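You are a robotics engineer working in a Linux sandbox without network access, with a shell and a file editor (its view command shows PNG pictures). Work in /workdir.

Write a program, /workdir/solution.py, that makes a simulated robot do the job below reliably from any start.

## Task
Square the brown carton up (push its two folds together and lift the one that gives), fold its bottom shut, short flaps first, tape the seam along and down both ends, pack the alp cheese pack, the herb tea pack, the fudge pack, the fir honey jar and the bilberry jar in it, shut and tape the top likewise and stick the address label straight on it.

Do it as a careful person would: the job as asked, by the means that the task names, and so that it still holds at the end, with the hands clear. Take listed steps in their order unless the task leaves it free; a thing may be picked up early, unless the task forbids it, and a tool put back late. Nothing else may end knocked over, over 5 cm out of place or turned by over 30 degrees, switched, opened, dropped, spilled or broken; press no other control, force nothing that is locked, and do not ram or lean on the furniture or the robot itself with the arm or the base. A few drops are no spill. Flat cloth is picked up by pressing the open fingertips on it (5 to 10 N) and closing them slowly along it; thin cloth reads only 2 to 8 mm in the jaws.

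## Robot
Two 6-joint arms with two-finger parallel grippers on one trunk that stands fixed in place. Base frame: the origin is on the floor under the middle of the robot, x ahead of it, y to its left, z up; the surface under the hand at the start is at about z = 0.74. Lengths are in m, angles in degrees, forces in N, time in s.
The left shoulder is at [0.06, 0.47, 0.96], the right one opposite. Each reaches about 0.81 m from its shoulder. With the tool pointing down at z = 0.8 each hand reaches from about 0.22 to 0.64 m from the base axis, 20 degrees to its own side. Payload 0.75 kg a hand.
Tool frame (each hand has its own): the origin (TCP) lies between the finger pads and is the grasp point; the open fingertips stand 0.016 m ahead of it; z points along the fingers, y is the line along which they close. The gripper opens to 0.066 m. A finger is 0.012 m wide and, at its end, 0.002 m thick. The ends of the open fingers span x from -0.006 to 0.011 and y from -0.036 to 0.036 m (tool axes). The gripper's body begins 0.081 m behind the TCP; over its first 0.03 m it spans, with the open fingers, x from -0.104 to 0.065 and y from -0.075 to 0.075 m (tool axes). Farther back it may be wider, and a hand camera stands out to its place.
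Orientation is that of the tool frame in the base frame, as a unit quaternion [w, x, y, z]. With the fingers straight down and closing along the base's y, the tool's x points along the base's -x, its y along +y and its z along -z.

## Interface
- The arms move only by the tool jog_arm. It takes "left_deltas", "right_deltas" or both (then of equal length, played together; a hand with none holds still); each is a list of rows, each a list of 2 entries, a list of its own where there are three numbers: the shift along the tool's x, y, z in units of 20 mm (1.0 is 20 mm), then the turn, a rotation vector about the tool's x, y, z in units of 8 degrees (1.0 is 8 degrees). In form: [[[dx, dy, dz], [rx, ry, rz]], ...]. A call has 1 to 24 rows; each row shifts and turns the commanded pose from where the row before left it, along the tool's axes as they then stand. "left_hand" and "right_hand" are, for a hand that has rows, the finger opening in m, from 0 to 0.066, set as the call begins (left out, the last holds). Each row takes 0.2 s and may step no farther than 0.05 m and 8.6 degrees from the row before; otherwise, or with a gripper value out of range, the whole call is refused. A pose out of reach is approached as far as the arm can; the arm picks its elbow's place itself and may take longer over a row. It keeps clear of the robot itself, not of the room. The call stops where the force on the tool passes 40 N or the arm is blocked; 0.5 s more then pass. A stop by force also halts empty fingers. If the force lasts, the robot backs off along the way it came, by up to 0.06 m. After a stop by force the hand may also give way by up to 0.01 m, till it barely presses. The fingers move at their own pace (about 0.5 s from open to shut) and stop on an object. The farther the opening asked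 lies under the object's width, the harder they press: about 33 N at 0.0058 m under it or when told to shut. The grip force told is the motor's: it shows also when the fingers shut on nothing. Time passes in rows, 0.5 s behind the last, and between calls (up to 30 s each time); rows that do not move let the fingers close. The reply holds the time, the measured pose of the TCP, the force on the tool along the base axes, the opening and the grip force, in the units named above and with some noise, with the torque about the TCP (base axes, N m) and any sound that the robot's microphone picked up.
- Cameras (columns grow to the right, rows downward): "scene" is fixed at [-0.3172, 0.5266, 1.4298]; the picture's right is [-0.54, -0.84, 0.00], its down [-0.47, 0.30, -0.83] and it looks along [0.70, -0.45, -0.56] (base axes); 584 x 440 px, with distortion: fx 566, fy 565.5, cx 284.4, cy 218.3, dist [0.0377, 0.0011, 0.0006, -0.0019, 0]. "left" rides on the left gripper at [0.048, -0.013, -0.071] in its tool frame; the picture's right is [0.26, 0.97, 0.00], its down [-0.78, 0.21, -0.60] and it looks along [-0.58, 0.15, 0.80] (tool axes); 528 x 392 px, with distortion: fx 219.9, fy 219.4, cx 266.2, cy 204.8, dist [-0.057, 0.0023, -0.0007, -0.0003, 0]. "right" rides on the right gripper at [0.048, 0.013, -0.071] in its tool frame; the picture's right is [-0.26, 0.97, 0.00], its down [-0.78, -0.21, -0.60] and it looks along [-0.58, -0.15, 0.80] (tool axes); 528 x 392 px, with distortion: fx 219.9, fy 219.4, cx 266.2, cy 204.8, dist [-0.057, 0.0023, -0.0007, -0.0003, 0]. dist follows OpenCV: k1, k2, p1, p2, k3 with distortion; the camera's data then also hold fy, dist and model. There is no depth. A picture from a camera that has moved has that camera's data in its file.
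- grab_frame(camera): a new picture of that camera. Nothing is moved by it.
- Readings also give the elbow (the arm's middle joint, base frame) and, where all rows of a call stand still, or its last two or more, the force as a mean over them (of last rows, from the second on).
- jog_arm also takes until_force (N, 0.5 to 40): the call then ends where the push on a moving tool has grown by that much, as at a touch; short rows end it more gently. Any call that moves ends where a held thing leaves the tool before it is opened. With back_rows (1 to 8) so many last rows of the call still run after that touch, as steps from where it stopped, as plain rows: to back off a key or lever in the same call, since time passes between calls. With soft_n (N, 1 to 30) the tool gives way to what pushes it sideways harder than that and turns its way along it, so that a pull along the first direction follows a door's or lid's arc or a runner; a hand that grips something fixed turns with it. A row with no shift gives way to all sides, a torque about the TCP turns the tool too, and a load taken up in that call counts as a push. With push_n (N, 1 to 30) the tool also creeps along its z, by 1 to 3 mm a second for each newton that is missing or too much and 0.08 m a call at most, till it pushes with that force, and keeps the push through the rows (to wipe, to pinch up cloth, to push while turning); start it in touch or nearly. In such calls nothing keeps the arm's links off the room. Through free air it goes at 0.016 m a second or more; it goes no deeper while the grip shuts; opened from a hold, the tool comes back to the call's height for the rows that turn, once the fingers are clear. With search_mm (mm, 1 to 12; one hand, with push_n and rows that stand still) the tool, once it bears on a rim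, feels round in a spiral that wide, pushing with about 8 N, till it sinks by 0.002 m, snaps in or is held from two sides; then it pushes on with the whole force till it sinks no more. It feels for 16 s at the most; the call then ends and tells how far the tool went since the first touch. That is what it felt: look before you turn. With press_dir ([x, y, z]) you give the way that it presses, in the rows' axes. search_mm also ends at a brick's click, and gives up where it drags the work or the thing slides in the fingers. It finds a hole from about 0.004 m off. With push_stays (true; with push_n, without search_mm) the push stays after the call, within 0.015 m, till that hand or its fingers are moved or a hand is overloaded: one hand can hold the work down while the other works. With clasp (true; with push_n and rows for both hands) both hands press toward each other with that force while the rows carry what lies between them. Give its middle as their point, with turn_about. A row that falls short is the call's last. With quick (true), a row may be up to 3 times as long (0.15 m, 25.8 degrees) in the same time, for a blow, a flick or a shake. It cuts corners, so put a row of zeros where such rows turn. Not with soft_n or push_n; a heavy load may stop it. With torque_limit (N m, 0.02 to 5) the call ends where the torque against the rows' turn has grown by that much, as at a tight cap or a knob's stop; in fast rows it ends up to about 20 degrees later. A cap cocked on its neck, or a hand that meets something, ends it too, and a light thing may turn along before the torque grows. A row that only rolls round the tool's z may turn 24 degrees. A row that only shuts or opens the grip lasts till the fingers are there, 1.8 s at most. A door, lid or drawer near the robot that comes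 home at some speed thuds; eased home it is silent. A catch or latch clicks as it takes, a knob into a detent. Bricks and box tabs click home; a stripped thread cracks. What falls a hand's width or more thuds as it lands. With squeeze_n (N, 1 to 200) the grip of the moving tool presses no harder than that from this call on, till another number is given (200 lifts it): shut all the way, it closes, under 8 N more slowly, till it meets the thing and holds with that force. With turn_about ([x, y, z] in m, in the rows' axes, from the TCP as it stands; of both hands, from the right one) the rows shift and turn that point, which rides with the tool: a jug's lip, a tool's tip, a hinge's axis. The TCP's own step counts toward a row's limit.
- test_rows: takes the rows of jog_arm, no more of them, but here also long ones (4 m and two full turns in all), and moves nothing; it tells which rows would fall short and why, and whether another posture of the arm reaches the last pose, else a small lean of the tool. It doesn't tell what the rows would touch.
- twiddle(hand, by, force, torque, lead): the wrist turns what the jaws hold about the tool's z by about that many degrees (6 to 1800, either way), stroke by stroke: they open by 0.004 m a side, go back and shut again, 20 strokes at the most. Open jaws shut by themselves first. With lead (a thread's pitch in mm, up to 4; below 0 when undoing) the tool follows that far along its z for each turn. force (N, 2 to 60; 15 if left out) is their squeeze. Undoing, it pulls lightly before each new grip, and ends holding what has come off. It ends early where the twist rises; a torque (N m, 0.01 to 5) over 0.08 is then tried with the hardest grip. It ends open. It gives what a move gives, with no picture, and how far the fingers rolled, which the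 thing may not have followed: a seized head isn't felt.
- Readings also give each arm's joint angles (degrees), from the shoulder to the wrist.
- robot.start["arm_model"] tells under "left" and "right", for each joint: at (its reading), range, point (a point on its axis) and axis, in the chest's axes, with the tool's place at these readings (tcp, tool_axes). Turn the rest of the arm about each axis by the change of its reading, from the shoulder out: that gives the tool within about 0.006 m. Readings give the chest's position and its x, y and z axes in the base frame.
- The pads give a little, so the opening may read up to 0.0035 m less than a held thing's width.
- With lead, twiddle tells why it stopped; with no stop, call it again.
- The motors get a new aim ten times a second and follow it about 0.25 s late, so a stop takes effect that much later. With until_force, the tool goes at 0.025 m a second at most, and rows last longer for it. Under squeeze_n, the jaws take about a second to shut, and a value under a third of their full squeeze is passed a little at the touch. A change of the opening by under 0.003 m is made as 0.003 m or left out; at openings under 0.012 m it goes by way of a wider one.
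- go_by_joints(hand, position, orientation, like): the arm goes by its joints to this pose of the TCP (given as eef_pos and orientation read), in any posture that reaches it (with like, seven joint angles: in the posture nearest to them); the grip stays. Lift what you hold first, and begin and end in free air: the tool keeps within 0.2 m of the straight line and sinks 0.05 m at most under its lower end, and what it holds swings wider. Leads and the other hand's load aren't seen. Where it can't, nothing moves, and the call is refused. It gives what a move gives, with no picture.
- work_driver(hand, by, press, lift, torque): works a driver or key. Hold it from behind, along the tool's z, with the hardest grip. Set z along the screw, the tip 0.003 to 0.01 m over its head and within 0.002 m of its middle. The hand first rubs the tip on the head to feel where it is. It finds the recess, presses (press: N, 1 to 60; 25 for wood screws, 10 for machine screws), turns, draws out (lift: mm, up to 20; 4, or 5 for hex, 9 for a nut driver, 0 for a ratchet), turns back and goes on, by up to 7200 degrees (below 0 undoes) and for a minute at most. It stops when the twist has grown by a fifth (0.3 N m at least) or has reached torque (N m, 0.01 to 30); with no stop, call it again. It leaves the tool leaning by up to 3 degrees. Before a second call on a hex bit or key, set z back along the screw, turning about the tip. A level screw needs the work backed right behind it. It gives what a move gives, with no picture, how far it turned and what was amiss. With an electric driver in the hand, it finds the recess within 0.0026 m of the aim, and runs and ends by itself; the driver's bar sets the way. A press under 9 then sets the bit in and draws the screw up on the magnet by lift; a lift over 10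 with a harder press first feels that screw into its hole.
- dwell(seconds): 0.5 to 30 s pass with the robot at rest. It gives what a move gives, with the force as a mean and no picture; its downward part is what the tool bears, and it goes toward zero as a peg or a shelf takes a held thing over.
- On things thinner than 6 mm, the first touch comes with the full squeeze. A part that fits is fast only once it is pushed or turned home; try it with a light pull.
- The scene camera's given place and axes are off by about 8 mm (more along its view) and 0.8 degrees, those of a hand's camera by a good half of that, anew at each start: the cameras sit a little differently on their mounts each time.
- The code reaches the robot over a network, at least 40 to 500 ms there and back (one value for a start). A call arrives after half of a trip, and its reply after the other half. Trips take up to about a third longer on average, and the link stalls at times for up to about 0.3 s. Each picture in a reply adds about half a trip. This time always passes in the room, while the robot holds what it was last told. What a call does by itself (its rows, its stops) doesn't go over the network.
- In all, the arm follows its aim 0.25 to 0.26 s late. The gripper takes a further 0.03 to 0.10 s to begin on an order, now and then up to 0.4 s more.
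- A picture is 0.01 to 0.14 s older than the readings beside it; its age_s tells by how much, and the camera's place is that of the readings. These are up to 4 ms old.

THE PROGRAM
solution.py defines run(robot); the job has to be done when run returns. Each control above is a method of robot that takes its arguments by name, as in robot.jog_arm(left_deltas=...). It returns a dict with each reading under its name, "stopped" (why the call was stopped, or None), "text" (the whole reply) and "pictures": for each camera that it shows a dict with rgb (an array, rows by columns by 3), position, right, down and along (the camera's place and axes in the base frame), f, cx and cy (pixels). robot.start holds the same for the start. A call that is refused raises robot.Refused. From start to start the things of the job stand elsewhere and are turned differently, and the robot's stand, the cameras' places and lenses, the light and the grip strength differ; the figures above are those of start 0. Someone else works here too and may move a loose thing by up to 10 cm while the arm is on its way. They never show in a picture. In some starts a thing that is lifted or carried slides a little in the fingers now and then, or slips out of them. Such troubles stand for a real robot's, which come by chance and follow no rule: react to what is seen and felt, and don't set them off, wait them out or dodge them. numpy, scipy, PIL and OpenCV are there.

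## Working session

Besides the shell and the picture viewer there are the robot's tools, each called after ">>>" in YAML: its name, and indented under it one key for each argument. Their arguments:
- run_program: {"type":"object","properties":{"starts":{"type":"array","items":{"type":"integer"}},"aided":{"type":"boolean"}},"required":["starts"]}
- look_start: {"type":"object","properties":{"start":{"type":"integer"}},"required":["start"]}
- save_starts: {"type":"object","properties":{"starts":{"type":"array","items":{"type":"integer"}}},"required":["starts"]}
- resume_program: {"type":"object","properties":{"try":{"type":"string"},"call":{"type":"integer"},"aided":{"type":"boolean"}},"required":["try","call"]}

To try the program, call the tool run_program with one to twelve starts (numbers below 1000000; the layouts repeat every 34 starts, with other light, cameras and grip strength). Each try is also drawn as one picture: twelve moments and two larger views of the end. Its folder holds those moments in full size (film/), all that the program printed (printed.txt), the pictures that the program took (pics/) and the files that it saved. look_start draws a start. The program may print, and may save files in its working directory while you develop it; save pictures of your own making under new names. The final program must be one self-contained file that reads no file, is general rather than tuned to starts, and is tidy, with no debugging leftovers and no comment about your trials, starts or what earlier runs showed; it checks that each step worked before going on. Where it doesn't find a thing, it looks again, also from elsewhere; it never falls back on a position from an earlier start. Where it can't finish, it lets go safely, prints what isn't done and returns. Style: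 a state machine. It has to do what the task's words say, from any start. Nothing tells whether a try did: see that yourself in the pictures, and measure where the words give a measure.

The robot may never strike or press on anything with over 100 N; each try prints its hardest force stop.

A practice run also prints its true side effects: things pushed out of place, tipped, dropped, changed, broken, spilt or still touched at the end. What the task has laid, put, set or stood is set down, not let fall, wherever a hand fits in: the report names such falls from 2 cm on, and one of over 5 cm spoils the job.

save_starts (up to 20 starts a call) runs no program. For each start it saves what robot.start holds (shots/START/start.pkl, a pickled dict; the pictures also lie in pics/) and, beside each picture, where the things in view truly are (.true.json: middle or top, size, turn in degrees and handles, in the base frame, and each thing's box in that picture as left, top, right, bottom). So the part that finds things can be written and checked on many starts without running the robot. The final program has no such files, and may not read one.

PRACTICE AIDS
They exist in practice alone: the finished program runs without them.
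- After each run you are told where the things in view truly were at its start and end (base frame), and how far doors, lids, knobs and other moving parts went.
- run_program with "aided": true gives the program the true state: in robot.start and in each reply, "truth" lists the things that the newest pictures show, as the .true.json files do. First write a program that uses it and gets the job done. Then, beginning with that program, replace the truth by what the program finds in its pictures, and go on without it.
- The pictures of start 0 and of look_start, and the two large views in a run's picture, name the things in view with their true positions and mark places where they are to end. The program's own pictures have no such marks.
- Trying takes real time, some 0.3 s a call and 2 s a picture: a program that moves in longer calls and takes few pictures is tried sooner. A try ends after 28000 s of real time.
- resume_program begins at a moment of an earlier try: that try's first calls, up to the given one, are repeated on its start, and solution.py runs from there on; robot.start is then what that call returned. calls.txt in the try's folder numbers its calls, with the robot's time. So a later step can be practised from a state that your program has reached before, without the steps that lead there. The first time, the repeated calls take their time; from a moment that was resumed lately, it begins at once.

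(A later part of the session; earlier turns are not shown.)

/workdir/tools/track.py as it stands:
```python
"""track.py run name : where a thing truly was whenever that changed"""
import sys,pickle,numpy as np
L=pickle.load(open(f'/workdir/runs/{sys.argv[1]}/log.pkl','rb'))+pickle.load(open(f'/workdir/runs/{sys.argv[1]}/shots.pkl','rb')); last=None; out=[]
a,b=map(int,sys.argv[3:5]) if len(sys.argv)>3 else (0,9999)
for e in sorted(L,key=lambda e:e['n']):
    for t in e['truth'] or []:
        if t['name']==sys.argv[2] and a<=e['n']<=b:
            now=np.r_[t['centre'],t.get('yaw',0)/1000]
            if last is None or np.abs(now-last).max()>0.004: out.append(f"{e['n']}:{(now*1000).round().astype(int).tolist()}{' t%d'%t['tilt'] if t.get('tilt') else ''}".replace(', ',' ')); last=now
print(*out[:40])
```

```bash
cd /workdir && sed -n 127,400p src/p5_setup.py
```

```text
def wrist_flex(tilt):
    """How far the roller runs beside where the motors tell, as the loaded wrist gives."""
    return np.interp(tilt, (0, 50, 58, 63), (0.001, 0.003, 0.005, 0.011))


def footprints(frames):
    """Points round the foot of the standing carton, for each of some frames."""
    frames = np.array(frames)
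    points = outline((-END, -SIDE), (END, SIDE), np.eye(4)) @ np.swapaxes(frames[:, :3, :3], 1, 2) + frames[:, None, :3, 3]
    return points * (1, 1, 0) + (TABLE + 0.005) * Z


class SetUp(Cell):
    """The steps that turn the flat carton into a box that stands with its bottom up."""

    gun_home = None         # the tape gun where it belongs
    upright = False         # whether the carton has been turned over onto its taped bottom

    def squaring_cost(self, arm, place, blocks):
        way, options, gap = fold_ways(on_table(*place))[self.arms.index(arm)]
        return self.rate(arm, [way(*option) for option in options], blocks, gap=gap)[0].min()

    def squaring_place(self):
        """The nearest place for the flat carton at which it can be squared, once the tape gun is out of the way."""
        raised = vec(*itertools.product((-STANDING, STANDING), (-0.19, 0.23), (0.09,)))
        blocks, but_gun = self.blocks(carton=False), self.blocks(self.gun, carton=False)
        moves = vec(*itertools.product(np.arange(-6, 15, 2) / 100, np.r_[-14:-4:2, -4:5, 6:11:2] / 100, range(-32, 33, 8)))
        best, least, wanted = self.flat, np.inf, min(room(flat_outline(self.flat), blocks) - 0.002, 0.004)
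        goal = self.work_place()

        def standing_cost(place):
            frames = standing_up(squared(on_table(*place - 4 * Z)), goal)
            costs = self.rate(self.left, [carrying(frames, *grip) for grip in FLAP_GRIPS], [], gap=0.04)[0]
            return np.min(3 * costs + [grip_dislike(*grip) for grip in FLAP_GRIPS])

        for move in sorted(moves, key=effort):
            place = self.flat + move
            corners = carry(on_table(*place), raised)
            if effort(move) > least:
                break
            if (corners[:, 0].min() > PLATE + 0.012 and place[0] > self.edge + 0.06 and abs(place[2]) < 32
                    and room(corners, self.fixed) > 0.005
                    and all(room(flat_outline(self.flat + share * move), but_gun) > wanted for share in (1, 0.5))):
                cost = (effort(move) + 30 * max(wanted - room(flat_outline(place), blocks), 0)
                        + sum(self.squaring_cost(arm, place, but_gun) for arm in self.arms) + standing_cost(place))
                if cost < least:
                    best, least = place, cost
        return best

    def gun_place(self, hindrance=lambda gun: 0):
        """The nearest place for the tape gun at which it can be taken for taping and is not much in the way."""
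        others, (frames, costs) = self.blocks(self.gun), self.work_places()
        outlines, turning = footprints(frames), vec((max(0.37, self.edge + 0.08), -0.01, TABLE + 0.005))
        moves = vec(*itertools.product(np.arange(-8, 9, 2) / 100, np.arange(-8, 9) / 100, range(-40, 41, 8)))
        best, least = self.gun.place, np.inf
        for move in sorted(moves, key=effort):
            if effort(move) > least:
                break
            gun = self.gun.moved(move)
            foot = placed(gun.frame, GUN)[:, 0] * (1, 1, 0) + (TABLE + 0.005) * Z
            if not self.in_reach(gun) or move.any() and (
                    room(np.vstack([foot, carry(gun.frame, [0.015 * X])]), others) < 0.012
                    or foot[:, 0].min() < max(PLATE + 0.01, self.edge - 0.03)):
                continue
            cost = effort(move) + 25 * max(0.16 - room(turning, gun.blocks), 0) + self.cramped(gun)
            if cost < least:
                cost += hindrance(gun) + 2 * np.min(costs + crowding(outlines, gun_room(gun)))
            if cost < least:
                best, least = gun.place, cost
        return best

    def in_reach(self, gun):
        """Whether the wrist turns far enough to take the tape gun as it is held for taping."""
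        q, margin = self.right.joints(gun_grip(gun.place))
        return margin > 3 and q[5] < 0

    def cramped(self, gun):
        """A cost that grows as the hand that takes the tape gun comes close to the label feeder."""
        balls = self.right.hand_balls(GUN_GAP, NO_LOAD)
        clear = self.label.block.distance(carry(gun_grip(gun.place), balls[:, :3])) - balls[:, 3]
        return 2 * max(1 - clear.min() / 0.012, 0) ** 2

    def homes(self):
        """The tape gun at places close enough to where it belongs, each with a cost."""
        others = self.blocks(self.gun, carton=False)
        for move in vec(*itertools.product((0, 0.014), (0, -0.012, -0.024, 0.012), range(-24, 25, 4))):
            gun = self.gun_home.moved(move)
            if room(carry(gun.frame, [0.015 * X, ROLL + 0.055 * Y]) * (1, 1, 0) + TABLE * Z, others) > 0.01 or not move.any():
                yield gun, 0.4 * np.sum((move / (0.024, 0.024, 24)) ** 2) + self.cramped(gun)

    def find_gun(self):
        """Looks at the tape gun. Where somebody else has moved it, its home moves along."""
        last = self.gun.block.frame[:2, 3]
        self.find_thing(self.gun, self.right, 0.26)
        moved = self.gun.block.frame[:2, 3] - last
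        if np.linalg.norm(moved) > 0.035 and not self.gun.slipped:
            self.gun_home = self.gun_home.moved(vec(*moved, 0))
        self.gun.slipped = False

    def shift_gun(self, place):
        if (place != self.gun.place).any():
            self.take_gun(0)
            self.body.move({self.right: gun_grip(place, 0)}, step=0.008, turn=2.5)
            self.gun.place = place
            self.leave_gun()

    def take_gun(self, roll):
        gun = self.gun
        self.approach({self.right: gun_grip(gun.place, roll)}, {self.right: GUN_GAP}, {self.right: 0.09 * Z},
                      lambda: self.confirm_thing(gun))
        self.body.grip(self.right, 0, squeeze_n=200)
        if not self.holds_gun():
            raise Trouble("the tape gun's handle is not in the hand")

    def holds_gun(self):
        return 0.013 < self.body.opening(self.right) < 0.027

    def leave_gun(self):
        self.body.grip(self.right, GUN_GAP)
        self.body.move({self.right: shifted(self.right.target, 0.09 * Z)})
        self.find_thing(self.gun, self.right, 0.26)

    def drag_flat(self, place):
        """Presses the open fingertips on the flat carton and draws it to a place. If it has sprung open, they first press it flat."""
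        body, flat, starts, ends = self.body, on_table(*self.flat), {}, {}
        arc = [flat[:3, :3] @ (0, 1 - cos(shear), sin(shear)) * 0.17
               for shear in np.linspace(self.carton.shear if self.carton else 0, 0, 5 if self.carton else 1)]
        for arm in self.arms:
            def way(along, across, roll):
                hand = at_tip(vec(along, -across * arm.mirror, 0.017), spin(Z, roll) @ DOWN)
                return [shifted(flat @ hand, arc[0]), flat @ hand, on_table(*place + 0.12 * (place - self.flat)) @ hand]

            options = itertools.product((0.02, -0.03, -0.09), (0.11, 0.15), (0, -60 * arm.mirror))
            _, starts[arm], ends[arm] = way(*self.choose(arm, way, options, self.blocks(carton=False),
                                                         lambda along, *_: 3 * abs(along), gap=0.04))
        self.approach({arm: shifted(starts[arm], arc[0]) for arm in self.arms}, dict.fromkeys(self.arms, 0.04),
                      dict.fromkeys(self.arms, 0.05 * Z), self.confirm_carton)
        if self.carton:
            body.move({arm: [shifted(starts[arm], shift) for shift in arc] for arm in self.arms}, step=0.012)
        gone = body.feel(dict.fromkeys(self.arms, -Z), 0.02)
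        body.stay(*self.arms, push=dict.fromkeys(self.arms, -10 * Z))
        body.move({arm: shifted(ends[arm], gone[arm]) for arm in self.arms}, step=0.006, turn=1.5)
        body.move({arm: [shifted(arm.where, shift) for shift in arc[-2::-1] + [arc[0] + 0.05 * Z]] for arm in self.arms},
                  push=dict.fromkeys(self.arms, 0 * Z))
        if self.carton:
            self.carton.frame = on_table(*place) @ np.linalg.inv(flat) @ self.carton.frame
        self.flat = place

    def make_room(self):
        """Shifts the tape gun and the flat carton where they would be in the way of squaring."""
        self.gun_home = self.gun_home or self.gun.moved(np.zeros(3))
        self.find_gun()
        self.find_lying()
        if self.carton and self.carton.shear > RAISED:
            return "true_up"
        for thing in self.goods:
            if np.all(np.abs(within(on_table(*self.flat), thing.frame[:3, 3])[:2]) < (STANDING + 0.015, FOLD + 0.015)):
                with suppress(Trouble):
                    self.find_thing(thing, self.left)       # the carton must have pushed it aside
        place, others = self.squaring_place(), self.blocks(self.gun, carton=False)

        def hindrance(gun):
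            if room(flat_outline(place), gun.blocks) < 0.01 and (self.carton or (gun.place != self.gun.place).any()):
                return np.inf
            return self.squaring_cost(self.right, place, gun.blocks + others) - free

        free = self.squaring_cost(self.right, place, others)
        self.shift_gun(self.gun_place(hindrance))
        for _ in range(2):
            if np.any(np.abs(place - self.flat) > (0.009, 0.009, 4)):
                self.drag_flat(place)
                self.find_lying()

    def square(self):
        """Pushes the folds together and lifts the right one till the walls stand, then sets their creases.

        A carton that has sprung half open is first pressed down with the right hand's inner finger,
        which brings its fold level with the outer one.
        """
        body, left, right = self.body, self.left, self.right
        sprung = self.carton.shear if self.carton else 0
        flat, blocks, options, opened = on_table(*self.flat), self.blocks(carton=False), {}, 5 if sprung else 2
        for arm, (way, choices, gap) in zip(self.arms, fold_ways(flat, 4 if sprung else 15, (0, -20)[:1 + (self.attempt > 1)])):
            liked = vec(options.get(left, choices[0])[0], choices[0][1] - 9 * (self.attempt % 2), choices[0][2])
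            options[arm] = self.choose(arm, way, choices, blocks,
                                       lambda *option: np.abs(option[:3] - liked) @ (12, 0.01, 0.005), gap=gap)
        inward = {arm: arm.mirror * flat[:3, 1] for arm in self.arms}
        errors = {arm: 0 * Z for arm in self.arms}
        say(options.values())

        def hands(shear, out=0.0, up=(0, 0)):
            return {arm: shifted(way(flat, shear, left_fold(flat, shear), *options[arm]), errors[arm] - out * inward[arm] + lift * Z)
                    for arm, way, lift in zip(self.arms, (left_at_fold, right_at_fold), up)}

        def squeeze(force, shear=0):
            return {left: (force + 2 * (shear > 54)) * inward[left] - 2 * Z,
                    right: force * (cos(0.41 * shear) * inward[right] - sin(0.41 * shear) * Z)}

        def edge_in(out, up, force):
            """The left fingertips slide over the table, and are raised a little where they stick on it."""
            for _ in range(3):
                body.move(hands(opened, out, (0, up)), step=0.003, rest=2, push=squeeze(force, opened))
                if body.force(left)[2] < 13:
                    break
                say('stuck', body.force(left))
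                errors[left] += 0.0012 * Z
                body.move(hands(opened, out + 0.005, (0, up)), step=0.004, rest=0)

        def touch(higher):
            for out, up in (0.014, 0.005), (0.01, 0.003), (0.006, 0.001):
                edge_in(out, higher + up, 0)
                body.settle(right)
            say('right high', (right.where - right.target)[2, 3])
            if (right.where - right.target)[2, 3] > 0.003:
                body.trim(right)
            edge_in(0, higher, 1)
            body.stay(left, right, rows=3, rest=2, push=squeeze(7, opened))
            ahead = {arm: (arm.where - arm.target)[:3, 3] @ inward[arm] for arm in self.arms}
            say('ahead', *ahead.values(), right.tip)
            if sum(ahead.values()) > 0.01:
                raise Trouble("a finger missed its fold")
            for arm in self.arms:
                errors[arm] += np.clip(ahead[arm], -0.008, 0.008) * inward[arm]

        def gives(higher, hardest):
            touch(higher)
            body.move(hands(opened, 0, (0, higher + 0.01)), step=0.004, push=squeeze(9))
            body.stay(left, right, rows=2, rest=2, push=squeeze(hardest))
            for shear, force in (15, hardest - 2), (30, 8):
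                body.move(hands(shear), step=0.012, rest=2, push=squeeze(force, shear))
            lag = sum((arm.target - arm.where)[:3, 3] @ inward[arm] for arm in self.arms)
            say('lag', round(lag, 4), wall())
            if lag < -0.014:
                raise Trouble("a finger slipped off its fold")
            if lag > 0.007:
                body.move(hands(opened), step=0.012, push=squeeze(5))
                body.move(hands(opened, 0.008), rows=3, push=squeeze(0))
            return lag <= 0.007

        def stands_alone(press):
            """Whether the right finger, pressing the carton on the table, keeps it open as the left hand gives way."""
            for out, down, more in (0, 0, 0), (0.018, 0.008, 3):
                body.move({left: shifted(hands(84)[left], -out * inward[left] - down * Z), right: right.target}, step=0.006,
                          rows=3, rest=2, push={left: 0 * Z, right: inward[right] - (press + more) * Z})
                say('press', press + more, body.force(right))
                if body.force(right)[2] < 8.5:
                    return False
            return True

        starts = hands(opened, 0.008, (0.003, -0.007))
        if sprung:
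            flattening = [right_at_fold(flat, shear, FOLD - 0.016, *options[right]) for shear in np.linspace(sprung, opened, 6)]
            starts[right] = flattening[0]
        self.approach(starts, {left: 0, right: OPEN}, {arm: -0.07 * starts[arm][:3, 2] for arm in self.arms},
                      self.confirm_carton, 0.012)
        if sprung:
            body.move({right: flattening}, step=0.012)
        for arm, gone in body.feel({left: -Z} if sprung else {left: -Z, right: -Z}, 0.016).items():
            errors[arm] += gone + 0.003 * Z
        say('table', *errors.values())
        if max(errors[left][2], errors[right][2]) > 0.0055:
            raise Trouble("a finger came down on the carton")
        if not any(gives(*way) for way in FOLD_TRIES[self.attempt:self.attempt + 2]):
            raise Trouble("the folds do not give")
        for shear, force in (42, 6), (54, 4), (64, 4), (74, 3), (84, 3):
            body.move(hands(shear), step=0.012, rest=0, push=squeeze(force, shear))
        if not any(stands_alone(press) for press in (6, 9, 12, 15, 18)):
            body.move({arm: [hands(shear)[arm] for shear in (74, 64, 54, 42, 30)] for arm in self.arms}, step=0.012, push=squeeze(2))
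            raise Trouble("the carton does not stay under the finger")
        body.move({left: [shifted(left.target, up * Z - out * inward[left]) for out, up in ((0.004, 0.004), (0.012, 0.058))]}, step=0.01)
        self.carton = Carton(squared(flat))
        self.travel({left: RESTING})
        if body.force(right)[2] < 5:
```

```bash
cd /workdir && cat src/p4_cell.py
```

```text
# ---------------------------------------------------------------- the workplace

# Joint angles from which either hand's camera looks over its half of the table.
SURVEY = vec((90, 14, 128, -104, 63, -80), (81, -3, 118, -69, 50, -117), (73, 2, 128, -50, 52, 11),
             (70, 0, 114, -16, 56, 21), (15, 0, 106, 6, 97, 0), (11, 2, 107, -22, 80, -89),
             (25, 38, 62, 15, 105, -79), (38, 29, 54, 31, 87, 115), (14, 25, 84, 57, 78, 101),
             (8, 25, 107, 83, 65, 94), (0, 19, 83, 33, 86, 72))
UNSEEN = [Block.spanning((-1, -1, 0), (1, 1, 0.85)), Block.spanning((0.57, -0.35, 0), (1, 0.35, 0.95)),
          Block.spanning((0.63, -0.35, 0), (1, 0.35, 1.07))]
RESTING = vec(15, -15, 110, 0, 85, 15)


class Cell:
    """The robot and what it knows about the things on its table."""

    def __init__(self, robot):
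        self.robot = robot
        self.body = Body(robot)
        self.left, self.right = self.arms = self.body.arms
        self.cameras = {name: Camera(name, arm) for name, arm in
                        (("left", self.left), ("right", self.right), ("scene", None))}
        self.fields = {arm: View(self.cameras[arm.name], robot.start["pictures"][arm.name], [arm], [OPEN]) for arm in self.arms}
        self.goods, self.gun, self.label = goods(), tape_gun(), address_label()
        self.loose = []             # the things that stand on the table
        self.fixed = UNSEEN
        self.edge = self.flat = self.carton = None
        self.attempt = 0            # how often the step in hand has failed
        self.held = None            # the tape gun's frame in that of the right hand, while that holds it

    def blocks(self, *but, carton=True):
        """What the arms have to keep clear of."""
        things = [block for thing in self.loose if thing not in but for block in thing.blocks]
        if carton and self.carton:
            things += self.carton.blocks
        elif carton and self.flat is not None:
            things.append(Block.spanning((-0.142, -0.205, 0), (0.142, 0.205, 0.013), on_table(*self.flat)))
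        return self.fixed + things

    def hiders(self, sought=None):
        """What may stand between a camera and a thing, or else the carton."""
        shapes = [placed(thing.frame, cuboid(thing.low, thing.high) if thing is self.label else thing.shape)
                  for thing in self.loose if thing is not sought]
        if self.held is not None and sought is not self.gun:
            shapes.append(placed(self.right.where @ self.held, GUN))
        if sought and self.carton:
            shapes.append(self.carton.shape)
        return np.concatenate(shapes) if shapes else ()

    def travel(self, goals, gaps=None):
        self.body.travel(goals, self.blocks(), gaps)

    def snap(self, *names):
        gaps = [self.body.opening(arm) for arm in self.arms]
        return [View(self.cameras[name], self.robot.grab_frame(camera=name)["pictures"][name], self.arms, gaps)
                for name in names]

    def rate(self, arm, ways, blocks, gap=None, touching=True, other=None):
        """For ways (lists of tool poses): a cost that grows as reach or room run short, and their joint angles."""
        ways = np.asarray(ways)
        q, margins = arm.joints(ways.reshape(-1, 4, 4))
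        q, margins = q.reshape(len(ways), -1, 6), margins.reshape(len(ways), -1).min(1)
        swing = np.abs(np.diff(q, axis=1, prepend=q[:, :1])).max((1, 2))
        fine = (margins > 0) & (swing < 60)
        room = np.full(len(ways), -1.0)
        if fine.any():
            room[fine] = arm.clearance(q[fine].reshape(-1, 6), blocks, other, gap, touching).reshape(fine.sum(), -1).min(1)
        costs = np.maximum(1 - margins / 12, 0) ** 2 + 2 * np.maximum(1 - room / 0.016, 0) ** 2
        for posture in arm.shunned:
            costs += 2 * np.maximum(1 - np.linalg.norm((q - posture) * JOINT_LEVER, axis=-1).min(1) / 0.08, 0)
        return np.where(fine & (room > -0.004), costs, np.inf), q

    def ranked(self, arm, way, options, blocks, dislike=lambda *option: 0, **conditions):
        """The options for which the arm can follow way(*option), the easiest first: cost, option, joint angles."""
        options = list(options)
        rated = zip(*self.rate(arm, [way(*option) for option in options], blocks, **conditions), options) if options else []
        ways = [(cost + dislike(*option) + 0.3 * np.linalg.norm((q[0] - arm.aim) * JOINT_LEVER), option, q)
                for cost, q, option in rated if np.isfinite(cost)]
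        ways = sorted((entry for entry in ways if np.isfinite(entry[0])), key=lambda entry: entry[0])
        if not ways:
            raise NoWay(f"the {arm.name} arm has no way to get there")
        return ways

    def choose(self, *arguments, **conditions):
        return self.ranked(*arguments, **conditions)[0][1]

    def choose_pair(self, lefts, rights, gaps, dislike=lambda left, right: 0):
        """Of the ranked options of both arms, the easiest two with which they keep clear of each other."""
        pairs = sorted(((a[0] + b[0] + dislike(a[1], b[1]), a, b) for a in lefts[:150] for b in rights[:300]),
                       key=lambda pair: pair[0])
        best, least = None, np.inf
        for cost, left, right in pairs[:4000]:
            if cost > least:
                break
            apart = self.left.apart(left[2], self.right.balls(right[2], gaps[1]), gaps[0]).min()
            cost += 3 * max(1 - apart / 0.03, 0) ** 2
            if apart > 0.005 and cost < least:
                best, least = {self.left: left[1], self.right: right[1]}, cost
        if not best:
            raise Trouble("the hands would be in each other's way")
        say(best.values(), round(least, 2))
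        return best

    def vantage(self, arm, point, distance, azimuths, elevations=(40, 50, 60), other=None, sights=()):
        """A tool pose from which the hand's camera sees a point, and as many further sights as it can."""
        field = self.fields[arm]

        def way(toward, elevation, roll, farther, nod):
            ray = -cos(elevation) * heading(toward) - sin(elevation) * Z
            sight = axes_from(vec(-nod, -0.26 * nod * arm.mirror, 0.97), Y)
            axes = axes_from(ray, heading(toward + 90)) @ spin(Z, roll) @ sight.T
            return [pose(point - distance * farther * ray - axes @ field.mount[:3, 3], axes)]

        def dislike(*option):
            shown = field.shows(within(way(*option)[0] @ field.mount, np.vstack([point, *sights])))
            return option[3] / 2 + 4 * np.mean(~shown)

        options = itertools.product(azimuths, elevations, range(0, 360, 45), (1, 1.2), (0.25, 0.42) if len(sights) else (0.25,))
        return way(*self.choose(arm, way, options, self.blocks(), dislike, gap=OPEN, touching=False, other=other))[0]

    def look(self, point, distance, azimuths, **options):
        """Pictures of a point from the scene camera and from the hands given, each from one of its azimuths."""
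        goals, other = {}, None
        for arm in self.arms:
            if arm not in azimuths:
                other = arm.balls(arm.aim)
        for arm, choices in azimuths.items():
            goals[arm] = self.vantage(arm, point, distance, choices, other=other, **options)
            other = arm.balls(arm.joints(goals[arm])[0], OPEN)
        self.travel(goals, {arm: OPEN for arm in goals})
        return self.snap(*(arm.name for arm in goals), "scene")

    def look_round(self, point, distance=0.33, **options):
        """Pictures of a point from either side. After trouble they are taken from elsewhere."""
        sides = vec(*((60, 80, 100, 120, 140), (110, 125, 140), (50, 65, 80, 95), (70, 90, 110, 130))[self.attempt])
        return self.look(point, distance + 0.012 * self.attempt,
                         {arm: -arm.mirror * sides for arm in self.arms if not len(arm.load)}, **options)

    def free_cells(self, thing, blocks, margin):
        """Where on the table a thing may be. The tape gun's place is that of its nose, which may lie close to anything."""
        free = GRID[..., 0] > self.edge
        for block in blocks * (thing is not self.gun):
            free &= block.distance(GRID + (TABLE + 0.007) * Z) > margin
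        return free

    def survey(self):
        """Looks over the whole table, learns the errors of arms and cameras, and finds everything."""
        views = []
        for k, q in enumerate(SURVEY + (0, 1, -1, 2)[self.attempt] * vec(4, 0, 0, 0, 0, 20)):
            self.travel({arm: q for arm in self.arms}, {arm: OPEN for arm in self.arms})
            views += self.snap("left", "right", *["scene"] * (k % 3 == 1))
        for camera in self.cameras.values():
            balance(camera, views)
        *guess, score = spot(views, "card", "card", FLAT, range(-50, 51, 5), 0.03)
        result = calibrate(views, list(self.cameras.values()), guess)
        if score < 0.3 or result.support < 0.4:
            raise Trouble("the flat carton was not found")
        for arm in self.arms:
            arm.aim = arm.read + arm.offsets
        self.flat, self.edge = result.values[:3], table_edge(views)
        leaflet = leaflet_block(views, self.flat[0] + 0.1)
        self.loose = []
        for thing in self.goods[::-1] + [self.gun, self.label]:
            free = self.free_cells(thing, [leaflet] + self.blocks()[len(self.fixed):], 0.012)
            side = np.sign(GRID[..., 1] - self.flat[1]) == (-1 if thing is self.gun or thing is self.label else 1)
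            if not (thing.find(views, free & side) or thing.find(views, free)):
                raise Trouble(f"the {thing.name} was not found")
            self.loose.append(thing)
        self.fixed = [leaflet]

    def find_lying(self):
        """Finds the carton as it lies on one of its walls, flat or opened by any angle."""
        centre = self.carton.frame[:3, 3] if self.carton else on_table(*self.flat)[:3, 3]
        views, best = self.look_round(centre, 0.36), 0.5
        for shear in ([self.carton.shear] if self.carton else []) + [0, 6, 20, 45, 70]:
            if shear:
                guess = Carton(lying((*centre[:2], self.flat[2]), shear), shear).sought(views)
                carton, result = guess.found(views, self.hiders(), 0.015, 6, 8, 1)
                carton, result = carton.found(views, self.hiders(), 0.008, 3, 4, 1)
                carton, flat = carton if carton.shear > 8 else None, flat_of(carton)
            else:
                *guess, _ = spot(views, "card", "card", FLAT, self.flat[2] + np.arange(-40, 41, 5), 0.03, near(centre, 0.25))
                result = fit(views, lambda values: placed(on_table(*values), FLAT), "card", guess, (0.02, 0.02, 5), 0.025,
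                             hiders=self.hiders())
                carton, flat = None, result.values
                say('flat', flat, round(result.support, 2))
            if result.support > best:
                best, self.carton, self.flat = result.support, carton, flat
            if best > 0.75:
                break
        if best == 0.5:
            raise Trouble("the carton was not found")

    def find_carton(self, views, shift=0.015, turn=6, shear=3, flaps=3, uppers=()):
        """Brings what is known of the opened carton up to date, given how far it may be off and how its flaps may stand."""
        guesses = [replace(self.carton, upper=upper) for upper in uppers] or [self.carton]
        fits = [guess.found(views, self.hiders(), shift, turn, shear, flaps) for guess in guesses]
        for wide in True, False:
            carton, result = max(fits, key=lambda pair: pair[1].support)
            if result.support < 0.75:
                fits.append((self.carton.sought(views) if wide else carton).found(views, self.hiders(), 0.015, 6, shear, flaps))
        carton, result = max(fits, key=lambda pair: pair[1].support)
        if result.support < 0.52:
            raise Trouble("the carton does not show where it should be")
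        self.carton = carton

    def likeliest(self, guesses):
        """Of some named guesses at how the carton stands, the one that a fresh look bears out best."""
        views = self.look_round(vec(*self.carton.frame[:2, 3], TABLE + 0.1), 0.4)
        fits = [(name, *guess.sought(views).found(views, self.hiders(), 0.015, 6, 8, 5)) for name, guess in guesses]
        name, carton, result = max(fits, key=lambda entry: entry[2].support)
        if result.support < 0.55:
            raise Trouble("the carton does not stand or lie in a way that can be worked with")
        return name, carton

    def inspect(self, shift=0.012, flaps=6, uppers=()):
        """Looks at the standing carton from both sides."""
        views = self.look_round(self.carton.frame[:3, 3] + 0.04 * Z, sights=self.carton.rims)
        self.find_carton(views, shift, 400 * shift, 4, flaps, uppers)
        return views

    def measure_flaps(self, *flaps):
        """Looks at the standing carton and seeks some of its flaps, which may have come to rest at any angle."""
        views = self.inspect(0.02, (5, 8, 5, 8))
        for flap in flaps:
            self.carton.upper[flap] = self.carton.flap_angle(views, flap, np.arange(-64, 75 if flap % 2 else 110, 3))
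        say('flaps', self.carton.upper)
        self.find_carton(views, 0.005, 2, 2, (0, 8, 0, 8))

    def confirm(self, name, shape, colour, thing=None):
        """Checks, from where the hands are, that a thing still is where it was seen."""
        result = fit(self.snap("left", "right", "scene"), lambda values: placed(pose((*values, 0)), shape), colour,
                     (0, 0), (0.003, 0.003), 0.012, hiders=self.hiders(thing))
        say('confirm', name, result.values, round(result.support, 2), result.marks)
        if result.marks > 20 and result.support < 0.3 - 0.08 * self.attempt:
            raise Trouble(f"the {name} has been moved")

    def look_at(self, thing, arm, distance, twice=False):
        """Pictures of a thing from steeply above, and if wanted from one side as well."""
        centre = thing.block.frame[:3, 3]
        toward = azimuth(arm.shoulder - centre)
        views = self.look(centre, distance, {arm: toward + vec(-40, 0, 40)}, elevations=(65, 80))
        if twice:
            with suppress(NoWay):
                views += self.look(centre, distance, {arm: toward + vec(-100, 100)})[:1]
        return views

    def cells_round(self, thing, radius):
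        """Where a thing may be, near the place at which it was last seen."""
        blocks = self.blocks(thing, carton=False) + (self.carton.blocks[:1] if self.carton else [])
        return self.free_cells(thing, blocks, 0) & near(thing.place, radius)

    def find_thing(self, thing, arm, distance=0.22):
        """Takes a close look at a thing, and wider ones if it doesn't show plainly where it was."""
        def shows(views, radius, least):
            return thing.find(views, self.cells_round(thing, radius), self.hiders(thing), least)

        def shows_closely():
            return shows(self.look_at(thing, arm, distance)[:1], 0.02, 0.95)

        if shows_closely():
            return
        views, last = [], thing.place
        for radius, farther, least in (0.14, 1.5, 0.8), (0.3 + 0.1 * self.attempt, 1.7, 0.55):
            views += self.look_at(thing, arm, distance * farther, twice=True)
            if shows(views, radius, least):
                if np.linalg.norm((thing.place - last)[:2]) > 0.02:
                    shows_closely()
                return
        raise Trouble(f"the {thing.name} was not found")

    def lies_toppled(self, jar):
        """Looks whether a jar lies on its side."""
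        views = self.look_at(jar, self.left, 0.33, twice=True)
        return (jar.find_toppled(views, self.cells_round(jar, 0.14 + 0.04 * self.attempt), self.hiders(jar))
                and jar.find_toppled(views + self.look_at(jar, self.left, 0.22)[:1], self.cells_round(jar, 0.03), self.hiders(jar)))

    def confirm_carton(self):
        self.confirm("carton", self.carton.shape if self.carton else placed(on_table(*self.flat), FLAT), "card")

    def confirm_thing(self, thing):
        self.confirm(thing.name, placed(thing.frame, thing.shape), thing.outline, thing)

    def approach(self, goals, gaps, backs, check=None, step=0.015):
        """Travels to points short of the goals by the given shifts, makes a last check, then goes straight in."""
        def short_of(arm):
            poses = [shifted(goals[arm], share * backs[arm]) for share in (1, 0.75, 0.5)]
            return next((hand for hand in poses if arm.joints(hand)[1] > -2), poses[0])

        self.travel({arm: short_of(arm) for arm in goals}, gaps)
        if check:
            check()
        self.body.trim(*goals, tolerance=0.003)
        self.body.move({arm: [shifted(goal, short * unit(backs[arm])) for short in (0.012, 0.006, 0.002, 0)]
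                        for arm, goal in goals.items()}, step=step)
```

```bash
cd /workdir && python3 tools/track.py 103_start182 "red tape gun" | head -20; python3 tools/track.py 103_start180 "alp cheese pack" | head -20; ls runs/103_start180/pics | sed -n 1,400p | tr '\n' ' ' | cut -c1-3000; sed -n 1,150p src/p3_things.py
```

```text
10:[357 -370 769 -1] 62:[353 -416 769 9]
1:[343 199 761 -110] 82:[348 192 762 -110] t2 137:[347 201 765 -108] t6 138:[343 214 761 -106]
000_left.json 000_left.png 000_right.json 000_right.png 000_scene.json 000_scene.png 006_left.json 006_left.png 007_right.json 007_right.png 010_left.json 010_left.png 011_right.json 011_right.png 012_scene.json 012_scene.png 014_left.json 014_left.png 015_right.json 015_right.png 018_left.json 018_left.png 019_right.json 019_right.png 021_left.json 021_left.png 022_right.json 022_right.png 023_scene.json 023_scene.png 025_left.json 025_left.png 026_right.json 026_right.png 029_left.json 029_left.png 030_right.json 030_right.png 034_left.json 034_left.png 035_right.json 035_right.png 036_scene.json 036_scene.png 038_left.json 038_left.png 039_right.json 039_right.png 042_left.json 042_left.png 043_right.json 043_right.png 045_left.json 045_left.png 046_right.json 046_right.png 047_scene.json 047_scene.png 050_right.json 050_right.png 051_scene.json 051_scene.png 053_left.json 053_left.png 054_right.json 054_right.png 055_scene.json 055_scene.png 058_left.json 058_left.png 059_right.json 059_right.png 060_scene.json 060_scene.png 069_right.json 069_right.png 070_scene.json 070_scene.png 072_left.json 072_left.png 073_right.json 073_right.png 074_scene.json 074_scene.png 085_left.json 085_left.png 086_right.json 086_right.png 087_scene.json 087_scene.png 089_left.json 089_left.png 090_right.json 090_right.png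 091_scene.json 091_scene.png 106_right.json 106_right.png 107_scene.json 107_scene.png 109_left.json 109_left.png 110_right.json 110_right.png 111_scene.json 111_scene.png 113_left.json 113_left.png 114_right.json 114_right.png 115_scene.json 115_scene.png 164_left.json 164_left.png 165_right.json 165_right.png 166_scene.json 166_scene.png 170_left.json 170_left.png 172_right.json 172_right.png 173_scene.json 173_scene.png 187_left.json 187_left.png 188_right.json 188_right.png 189_scene.json 189_scene.png 191_left.json 191_left.png 192_right.json 192_right.png 193_scene.json 193_scene.png 196_left.json 196_left.png 197_right.json 197_right.png 198_scene.json 198_scene.png 209_left.json 209_left.png 210_right.json 210_right.png 211_scene.json 211_scene.png 213_left.json 213_left.png 214_right.json 214_right.png 215_scene.json 215_scene.png 225_left.json 225_left.png 226_right.json 226_right.png 227_scene.json 227_scene.png 229_left.json 229_left.png 230_right.json 230_right.png 231_scene.json 231_scene.png 234_left.json 234_left.png 235_right.json 235_right.png 236_scene.json 236_scene.png 245_left.json 245_left.png 246_right.json 246_right.png 247_scene.json 247_scene.png 249_left.json 249_left.png 250_right.json 250_right.png 251_scene.json 251_scene.png 254_left.json 254_left.png 255_right.json 255_right.png 256_scene.json 256_scene.png 264_left.json 264_left.png 265_right.json 265_right.png 266_scene.json 266_scene.png 268_right.json 268_right.png 269_scene.json 269_scene.png 271_left.json 271_left.png 272_right.json 272_right.png 273_scene.json 273_scene.png 282_left.json 282_left.png 283_scene.json 283_scene.png 285_left.json 285_left.pn

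# ---------------------------------------------------------------- the things

HALF_LENGTH, HALF_WIDTH, FLAP, BOARD = 0.12175, 0.08675, 0.086, 0.0035
HINGES = vec(0.052, 0.056, 0.052, 0.056)        # from the middle of the walls: end, side, end, side
END, SIDE, TOP = HALF_LENGTH + BOARD / 2, HALF_WIDTH + BOARD / 2, HINGES[1] + BOARD     # the outside, once it is shut


def panels(starts, ends, upper, lower):
    """The outer faces of four walls, anticlockwise round z, then of their upper and their lower flaps."""
    along = ends - starts
    outward = np.cross(unit(along), Z)
    faces = [(starts + BOARD / 2 * outward - HINGES[:, None] * Z, along, 2 * HINGES[:, None] * Z)]
    for up, angles in (Z, upper[:, None]), (-Z, lower[:, None]):
        normal = cos(angles) * outward + sin(angles) * up
        faces.append((starts + 0.003 * unit(along) + HINGES[:, None] * up + BOARD / 2 * normal,
                      along - 0.006 * unit(along), FLAP * (cos(angles) * up - sin(angles) * outward)))
    return np.concatenate([np.stack(face, 1) for face in faces])


@dataclass
class Carton:
    """The opened carton. Its frame lies in the middle of the walls, with x along the seam and z out of one end.

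    The flaps at that end, folded in by the angles in upper, are those at +x, +y, -x and -y.
    """
    frame: np.ndarray
    shear: float = 90.0
    upper: np.ndarray = field(default_factory=lambda: np.zeros(4))
    lower: np.ndarray = field(default_factory=lambda: np.zeros(4))

    @property
    def corners(self):
        return vec((1,), (1,), (-1,), (-1,)) * HALF_LENGTH * X + vec((-1,), (1,), (1,), (-1,)) * HALF_WIDTH * heading(self.shear)

    @property
    def shape(self):
        return placed(self.frame, panels(self.corners, np.roll(self.corners, -1, 0), self.upper, self.lower))

    @property
    def rims(self):
        """Points along the free edges of the upper flaps."""
        return np.concatenate(vec((1, 0, 1), (1, 0.5, 1), (1, 1, 1)) @ self.shape[4:8])

    @property
    def blocks(self):
        half = vec(HALF_LENGTH + HALF_WIDTH * abs(cos(self.shear)), HALF_WIDTH, HINGES[1]) + BOARD / 2
        return [Block(self.frame, half)] + self.panel_blocks[4:]

    @property
    def panel_blocks(self):
        return [Block(pose(corner + (a + b) / 2, axes_from(np.cross(a, b), b)),
                      vec(np.linalg.norm(a), np.linalg.norm(b), BOARD) / 2) for corner, a, b in self.shape]

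    def outward(self, flap):
        return self.frame[:3, :3] @ heading(90 * flap)

    def normal(self, flap, angle):
        """Straight out of the outer face of one of the upper flaps, when that is folded by an angle."""
        return cos(angle) * self.outward(flap) + sin(angle) * self.frame[:3, 2]

    def on_flap(self, flap, angle, radius, along=0.0, off=0.0):
        """A point over a flap's middle plane: radius from its crease, along the crease (x or y) and off the plane."""
        hinge = heading(90 * flap) * (HALF_LENGTH, HALF_WIDTH, 0) + HINGES[flap] * Z + along * (X if flap % 2 else Y)
        return carry(self.frame, hinge) + radius * self.normal(flap, angle + 90) + off * self.normal(flap, angle)

    def sought(self, views):
        """The carton shifted and turned to where its outline best shows in some views."""
        patch = vec(*itertools.product(*[np.arange(-2, 3) * 0.016] * 2, [0]))
        best, most = self, -np.inf
        for x, y, turn in itertools.product((-0.08, 0, 0.08), (-0.08, 0, 0.08), range(-40, 41, 8)):
            frame = pose(self.frame[:3, 3] + (x, y, 0), spin(Z, turn) @ self.frame[:3, :3])
            scores = outline_score(views, "card", replace(self, frame=frame).shape, patch)
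            if scores.max() > most:
                best, most = replace(self, frame=shifted(frame, patch[scores.argmax()])), scores.max()
        return best

    def flap_angle(self, views, flap, angles):
        """Of some angles, the one at which an upper flap shows best. In doubt it stays where it is thought to be."""
        def score(angle):
            shape = replace(self, upper=np.where(np.arange(4) == flap, angle, self.upper)).shape
            return sum(face_score(view, shape, 4 + flap) for view in views) - 0.25 * min(abs(angle - self.upper[flap]), 16)

        return max(angles, key=score)

    def found(self, views, hiders, shift, turn, shear, flaps):
        """The carton as it shows in some views, given how far each of its measures may be off, and the fit."""
        def model(values):
            rise = self.frame[2, 1] * HALF_WIDTH * (sin(self.shear + values[3]) - sin(self.shear))
            frame = pose(self.frame[:3, 3] + (*values[:2], rise), spin(Z, values[2]) @ self.frame[:3, :3])
            return Carton(frame, self.shear + values[3], self.upper + values[4:], self.lower)

        spread = np.maximum(np.r_[shift, shift, turn, shear, np.zeros(4) + flaps], 1e-4)
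        result = fit(views, lambda values: model(values).shape, "card", np.zeros(8), spread,
                     max(2 * shift, 0.02), 0.008, hiders, creases=True)
        return model(result.values), result


# The carton's axes when it lies with its bottom toward the robot.
LYING = np.column_stack([-Y, Z, -X])
FOLD = 0.205                # from the middle of the flat carton to either fold
FLAT = placed(pose(axes=LYING), panels(
    vec((0.035, 0.0022, 0), (0.205, 0.0123, 0), (-0.035, 0.0118, 0), (-0.205, 0.0018, 0)),
    vec((0.205, 0.0082, 0), (-0.035, 0.0123, 0), (-0.205, 0.0058, 0), (0.035, 0.0018, 0)), np.zeros(4), np.zeros(4)))


def lying(place, shear):
    return on_table(*place) @ pose((BOARD / 2 + HALF_WIDTH * sin(shear)) * Z, LYING)


def flat_of(carton):
    """Where the lying carton would be if it were folded flat."""
    middle = carry(carton.frame, (FOLD - 0.12 - HALF_WIDTH * cos(carton.shear)) * X)
    return vec(*middle[:2], azimuth(-carton.frame[:3, 2]))


def calibrate(views, cameras, guess):
    """Finds the flat carton, and with it the errors of the arms' readings and of the cameras' places."""
    def share(camera, values):
        first = 3 + 12 * cameras.index(camera)
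        return values[first:first + 6], values[first + 6:first + 12]

    spread = [0.03, 0.03, 5]
    for camera in cameras:
        spread += [3] * 6 + [0.003] * 3 + [0.4] * 3 if camera.arm else [1e-3] * 6 + [0.006] * 3 + [0.6] * 3
    result = fit(views, lambda values: placed(on_table(*values[:3]), FLAT), "card",
                 np.r_[guess, np.zeros(12 * len(cameras))], spread, reach=0.06,
                 place=lambda view, values: view.frame(*share(view.camera, values)))
    for camera in cameras:
        offsets, camera.correction = share(camera, result.values)
        if camera.arm:
            camera.arm.offsets = offsets
    return result


TOPPLED = pose((-0.0245, 0, 0.0255), spin(Y, 90))       # a jar's frame when it lies on its side, its lid toward x


@dataclass(eq=False)
class Thing:
    """Something that stands on the table: how it looks, how big it is and where it was last seen."""
    name: str
    colour: str
    face: np.ndarray        # the level part of it that has this colour
    shape: np.ndarray
    low: np.ndarray         # two corners of a cuboid round it
    high: np.ndarray
    yaws: range
    outline: str = "anything"
    parts: tuple = ()       # smaller cuboids that fit it better
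```

View /workdir/runs/103_start182/film.png

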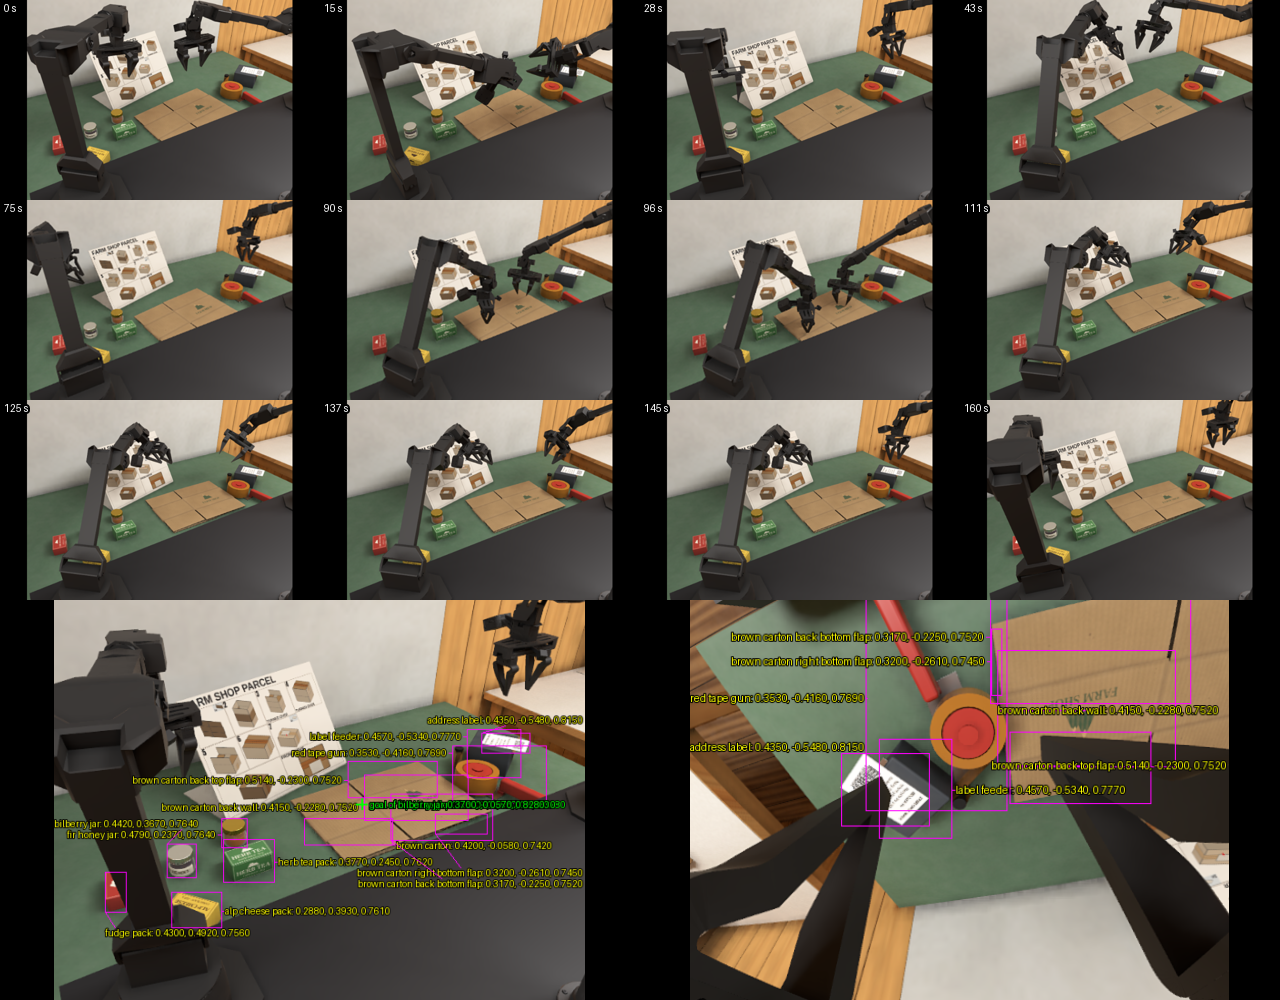

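```bash
cd /workdir && cat tools/dry.py | head -80; ls tmp/*.py | tr '\n' ' '; ls runs/103_start182/*.pkl
```

```text
"""dry.py starts... : the whole job with perfect tracking and no perception, to find planning failures"""
import sys; sys.path.insert(0,'/workdir/tools')
exec(open('/workdir/tools/off.py').read())
import traceback
QUIET=os.environ.get('V') is None
_say=say
def say(*a):
    if not QUIET: _say(*a)
true_box=wall=lambda *a:''; true_gun=true_thing=true_label=lambda *a:''
class Refused(Exception): pass
def dry(st,jitter=0):
    c=fake(st,Job); b=c.body; c.robot=types.SimpleNamespace(Refused=Refused); rng=np.random.default_rng(st+100*jitter); notes=[]; c.gun_home=None
    c.minm=99
    def send(states,options):
        for arm,rows in states.items():
            m=arm.joints(arm.tool(rows[:,:6]))[1].min(); c.minm=min(c.minm,m)
            arm.sent,arm.aim,arm.drift,arm.push=np.split(rows[-1],[6,12,18]); arm.read=arm.aim.copy()
        b.reply['time']+=0.2*len(rows)+0.6
    b.send=send; b.reply=dict(time=0); b.force=lambda arm:-1.5*arm.push*(arm is b.right); b.feel=lambda d,*a:{arm:-0.004*Z for arm in d}
    for a in c.arms: a.read=a.aim=SURVEY[-1].copy(); a.sent=a.aim.copy()
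    def opening(arm):
        if arm.gap>0: return arm.gap
        if c.taken and arm is c.left: return 2*c.taken.high[1]
        return 0.02 if arm is c.right else 0.003
    b.opening=opening; c.snap=lambda *n:[None]*len(n); c.confirm=lambda *a:None
    def find_lying():
        centre=c.carton.frame[:3,3] if c.carton else on_table(*c.flat)[:3,3]; c.look_round(centre,0.36)
        if c.carton: c.carton=Carton(c.carton.frame,91); c.flat=flat_of(c.carton)
    c.find_lying=find_lying
    def find_carton(*a,**k):
        if jitter and c.moved: c.carton.frame=pose(c.carton.frame[:3,3]+(*rng.normal(0,0.004,2),0),spin(Z,rng.normal(0,1.5))@c.carton.frame[:3,:3])
        c.moved=False
    c.find_carton=find_carton; c.moved=False
    def flap_angle(s,views,flap,angles):
        if flap%2==0 and c.state=='fold_short_flaps' and not c.upright and s.upper[flap]>60 and jitter%2: return 76
        return s.upper[flap]
    Carton.flap_angle=flap_angle; Thing.find=lambda s,*a:True
    globals()['fit']=lambda views,model,colour,start,*a,**k:Fit(vec(*start),0,0.9,99)
    globals()['stripe_contrast']=lambda v,f,p,n:np.ones(len(p))
    def round_edge(stages,force,passed):
        for s in stages:
            c.roll([s],force,rest=0)
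            if s[0]>0.146 or s[0]<0 and s[1]>0.01: return True
    c.round_edge=round_edge
    _roll=c.roll
    def roll(stages,*a,**k):
        c.swerve=-0.8*wrist_flex(stages[-1][2]); return _roll(stages,*a,**k)
    c.roll=roll
    _sl=c.slide; c.slide=lambda g:(notes.append('slide'),_sl(g))[1]
    _pa=c.put_aside; c.put_aside=lambda:(notes.append('aside:'+c.taken.name[:4]),_pa())[1]
    c.state='gather'; f0=c.flat.copy(); t0=time.process_time()
    while c.state!='done':
        s=c.state; c.minm=99; c.moved=s in('stand_up','turn_over','fold_long_flaps','splay'); say('##',s)
        try: nxt=getattr(c,s)()
        except Trouble as e:
            notes.append(f"FAIL {s}{int(c.upright)}/{c.packed}: {e} {[f.name for f in traceback.extract_tb(e.__traceback__)][2:5]}"); break
        if c.minm<-5: notes.append(f'{s}{int(c.upright)} m{c.minm:.0f}')
        if s=='make_room' and (c.flat!=f0).any(): notes.append(f'drag{((c.flat-f0)*(100,100,1)).round()}'.replace('. ',' '))
        if s=='peel_label' and c.pinch[:2]!=(-65,35): notes.append(str(c.pinch))
        if s=='place_for_taping': f=c.carton.frame; notes.append(f"({f[0,3]*100:.0f},{f[1,3]*100:.0f},{azimuth(f[:3,0]):.0f} c{c.taping_costs([f])[0]:.1f} s{c.standing_costs([f])[0]:.1f} g{crowding(footprints([f]),gun_room(c.gun))[0]:.1f})")
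        if s in('make_room','return_gun','tidy_gun') and (s!='return_gun' or c.upright):
            off=np.linalg.inv(c.gun_home.block.frame)@c.gun.block.frame; t=f"gun{np.linalg.norm(off[:2,3])*100:.1f}/{azimuth(off[:3,0]):.0f}"
            if t!='gun0.0/0' and t!='gun0.0/-0' and (s!='tidy_gun' or t!=lastg): notes.append(s[0]+t)
            lastg=t
        if s==os.environ.get('U'): break
        order=[*STATES,'done']; c.state=nxt or order[order.index(s)+1]
    print(st,f'{time.process_time()-t0:.0f}s',*notes,flush=True); return c
if __name__=='__main__':
    for st in sys.argv[1:]: dry(int(st),int(os.environ.get('J',0)))
tmp/a.py tmp/a1.py tmp/a2.py tmp/a3.py tmp/a4.py tmp/a5.py tmp/a6.py tmp/a7.py tmp/b.py tmp/b1.py tmp/b2.py tmp/b3.py tmp/b4.py tmp/c.py tmp/cast.py tmp/chk.py tmp/design.py tmp/e.py tmp/e1.py tmp/e2.py tmp/e3.py tmp/e4.py tmp/e5.py tmp/e6.py tmp/e7.py tmp/ends.py tmp/f1.py tmp/f2.py tmp/f3.py tmp/f4.py tmp/f5.py tmp/final.py tmp/g.py tmp/g1.py tmp/g2.py tmp/g3.py tmp/g4.py tmp/h1.py tmp/h2.py tmp/h3.py tmp/h4.py tmp/h5.py tmp/h6.py tmp/h7.py tmp/h8.py tmp/hand.py tmp/j1.py tmp/j2.py tmp/j3.py tmp/l1.py tmp/l2.py tmp/lab.py tmp/lat.py tmp/lay.py tmp/near.py tmp/ort.py tmp/p1.py tmp/p2.py tmp/p3.py tmp/p4.py tmp/q.py tmp/reach.py tmp/reach2.py tmp/s1.py tmp/sq2.py tmp/sq3.py tmp/t.py tmp/t1.py tmp/t10.py tmp/t11.py tmp/t12.py tmp/t13.py tmp/t2.py tmp/t3.py tmp/t4.py tmp/t5.py tmp/t6.py tmp/t7.py tmp/t8.py tmp/t9.py tmp/tl.py tmp/v.py tmp/v1.py tmp/w1.py runs/103_start182/extra.pkl
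runs/103_start182/log.pkl
runs/103_start182/shots.pkl
runs/103_start182/snap_0.pkl
runs/103_start182/snap_102.pkl
runs/103_start182/snap_104.pkl
runs/103_start182/snap_40.pkl
runs/103_start182/snap_65.pkl
runs/103_start182/snap_69.pkl
runs/103_start182/snap_76.pkl
runs/103_start182/snap_80.pkl
runs/103_start182/snap_87.pkl
runs/103_start182/snap_91.pkl
runs/103_start182/snap_98.pkl
```

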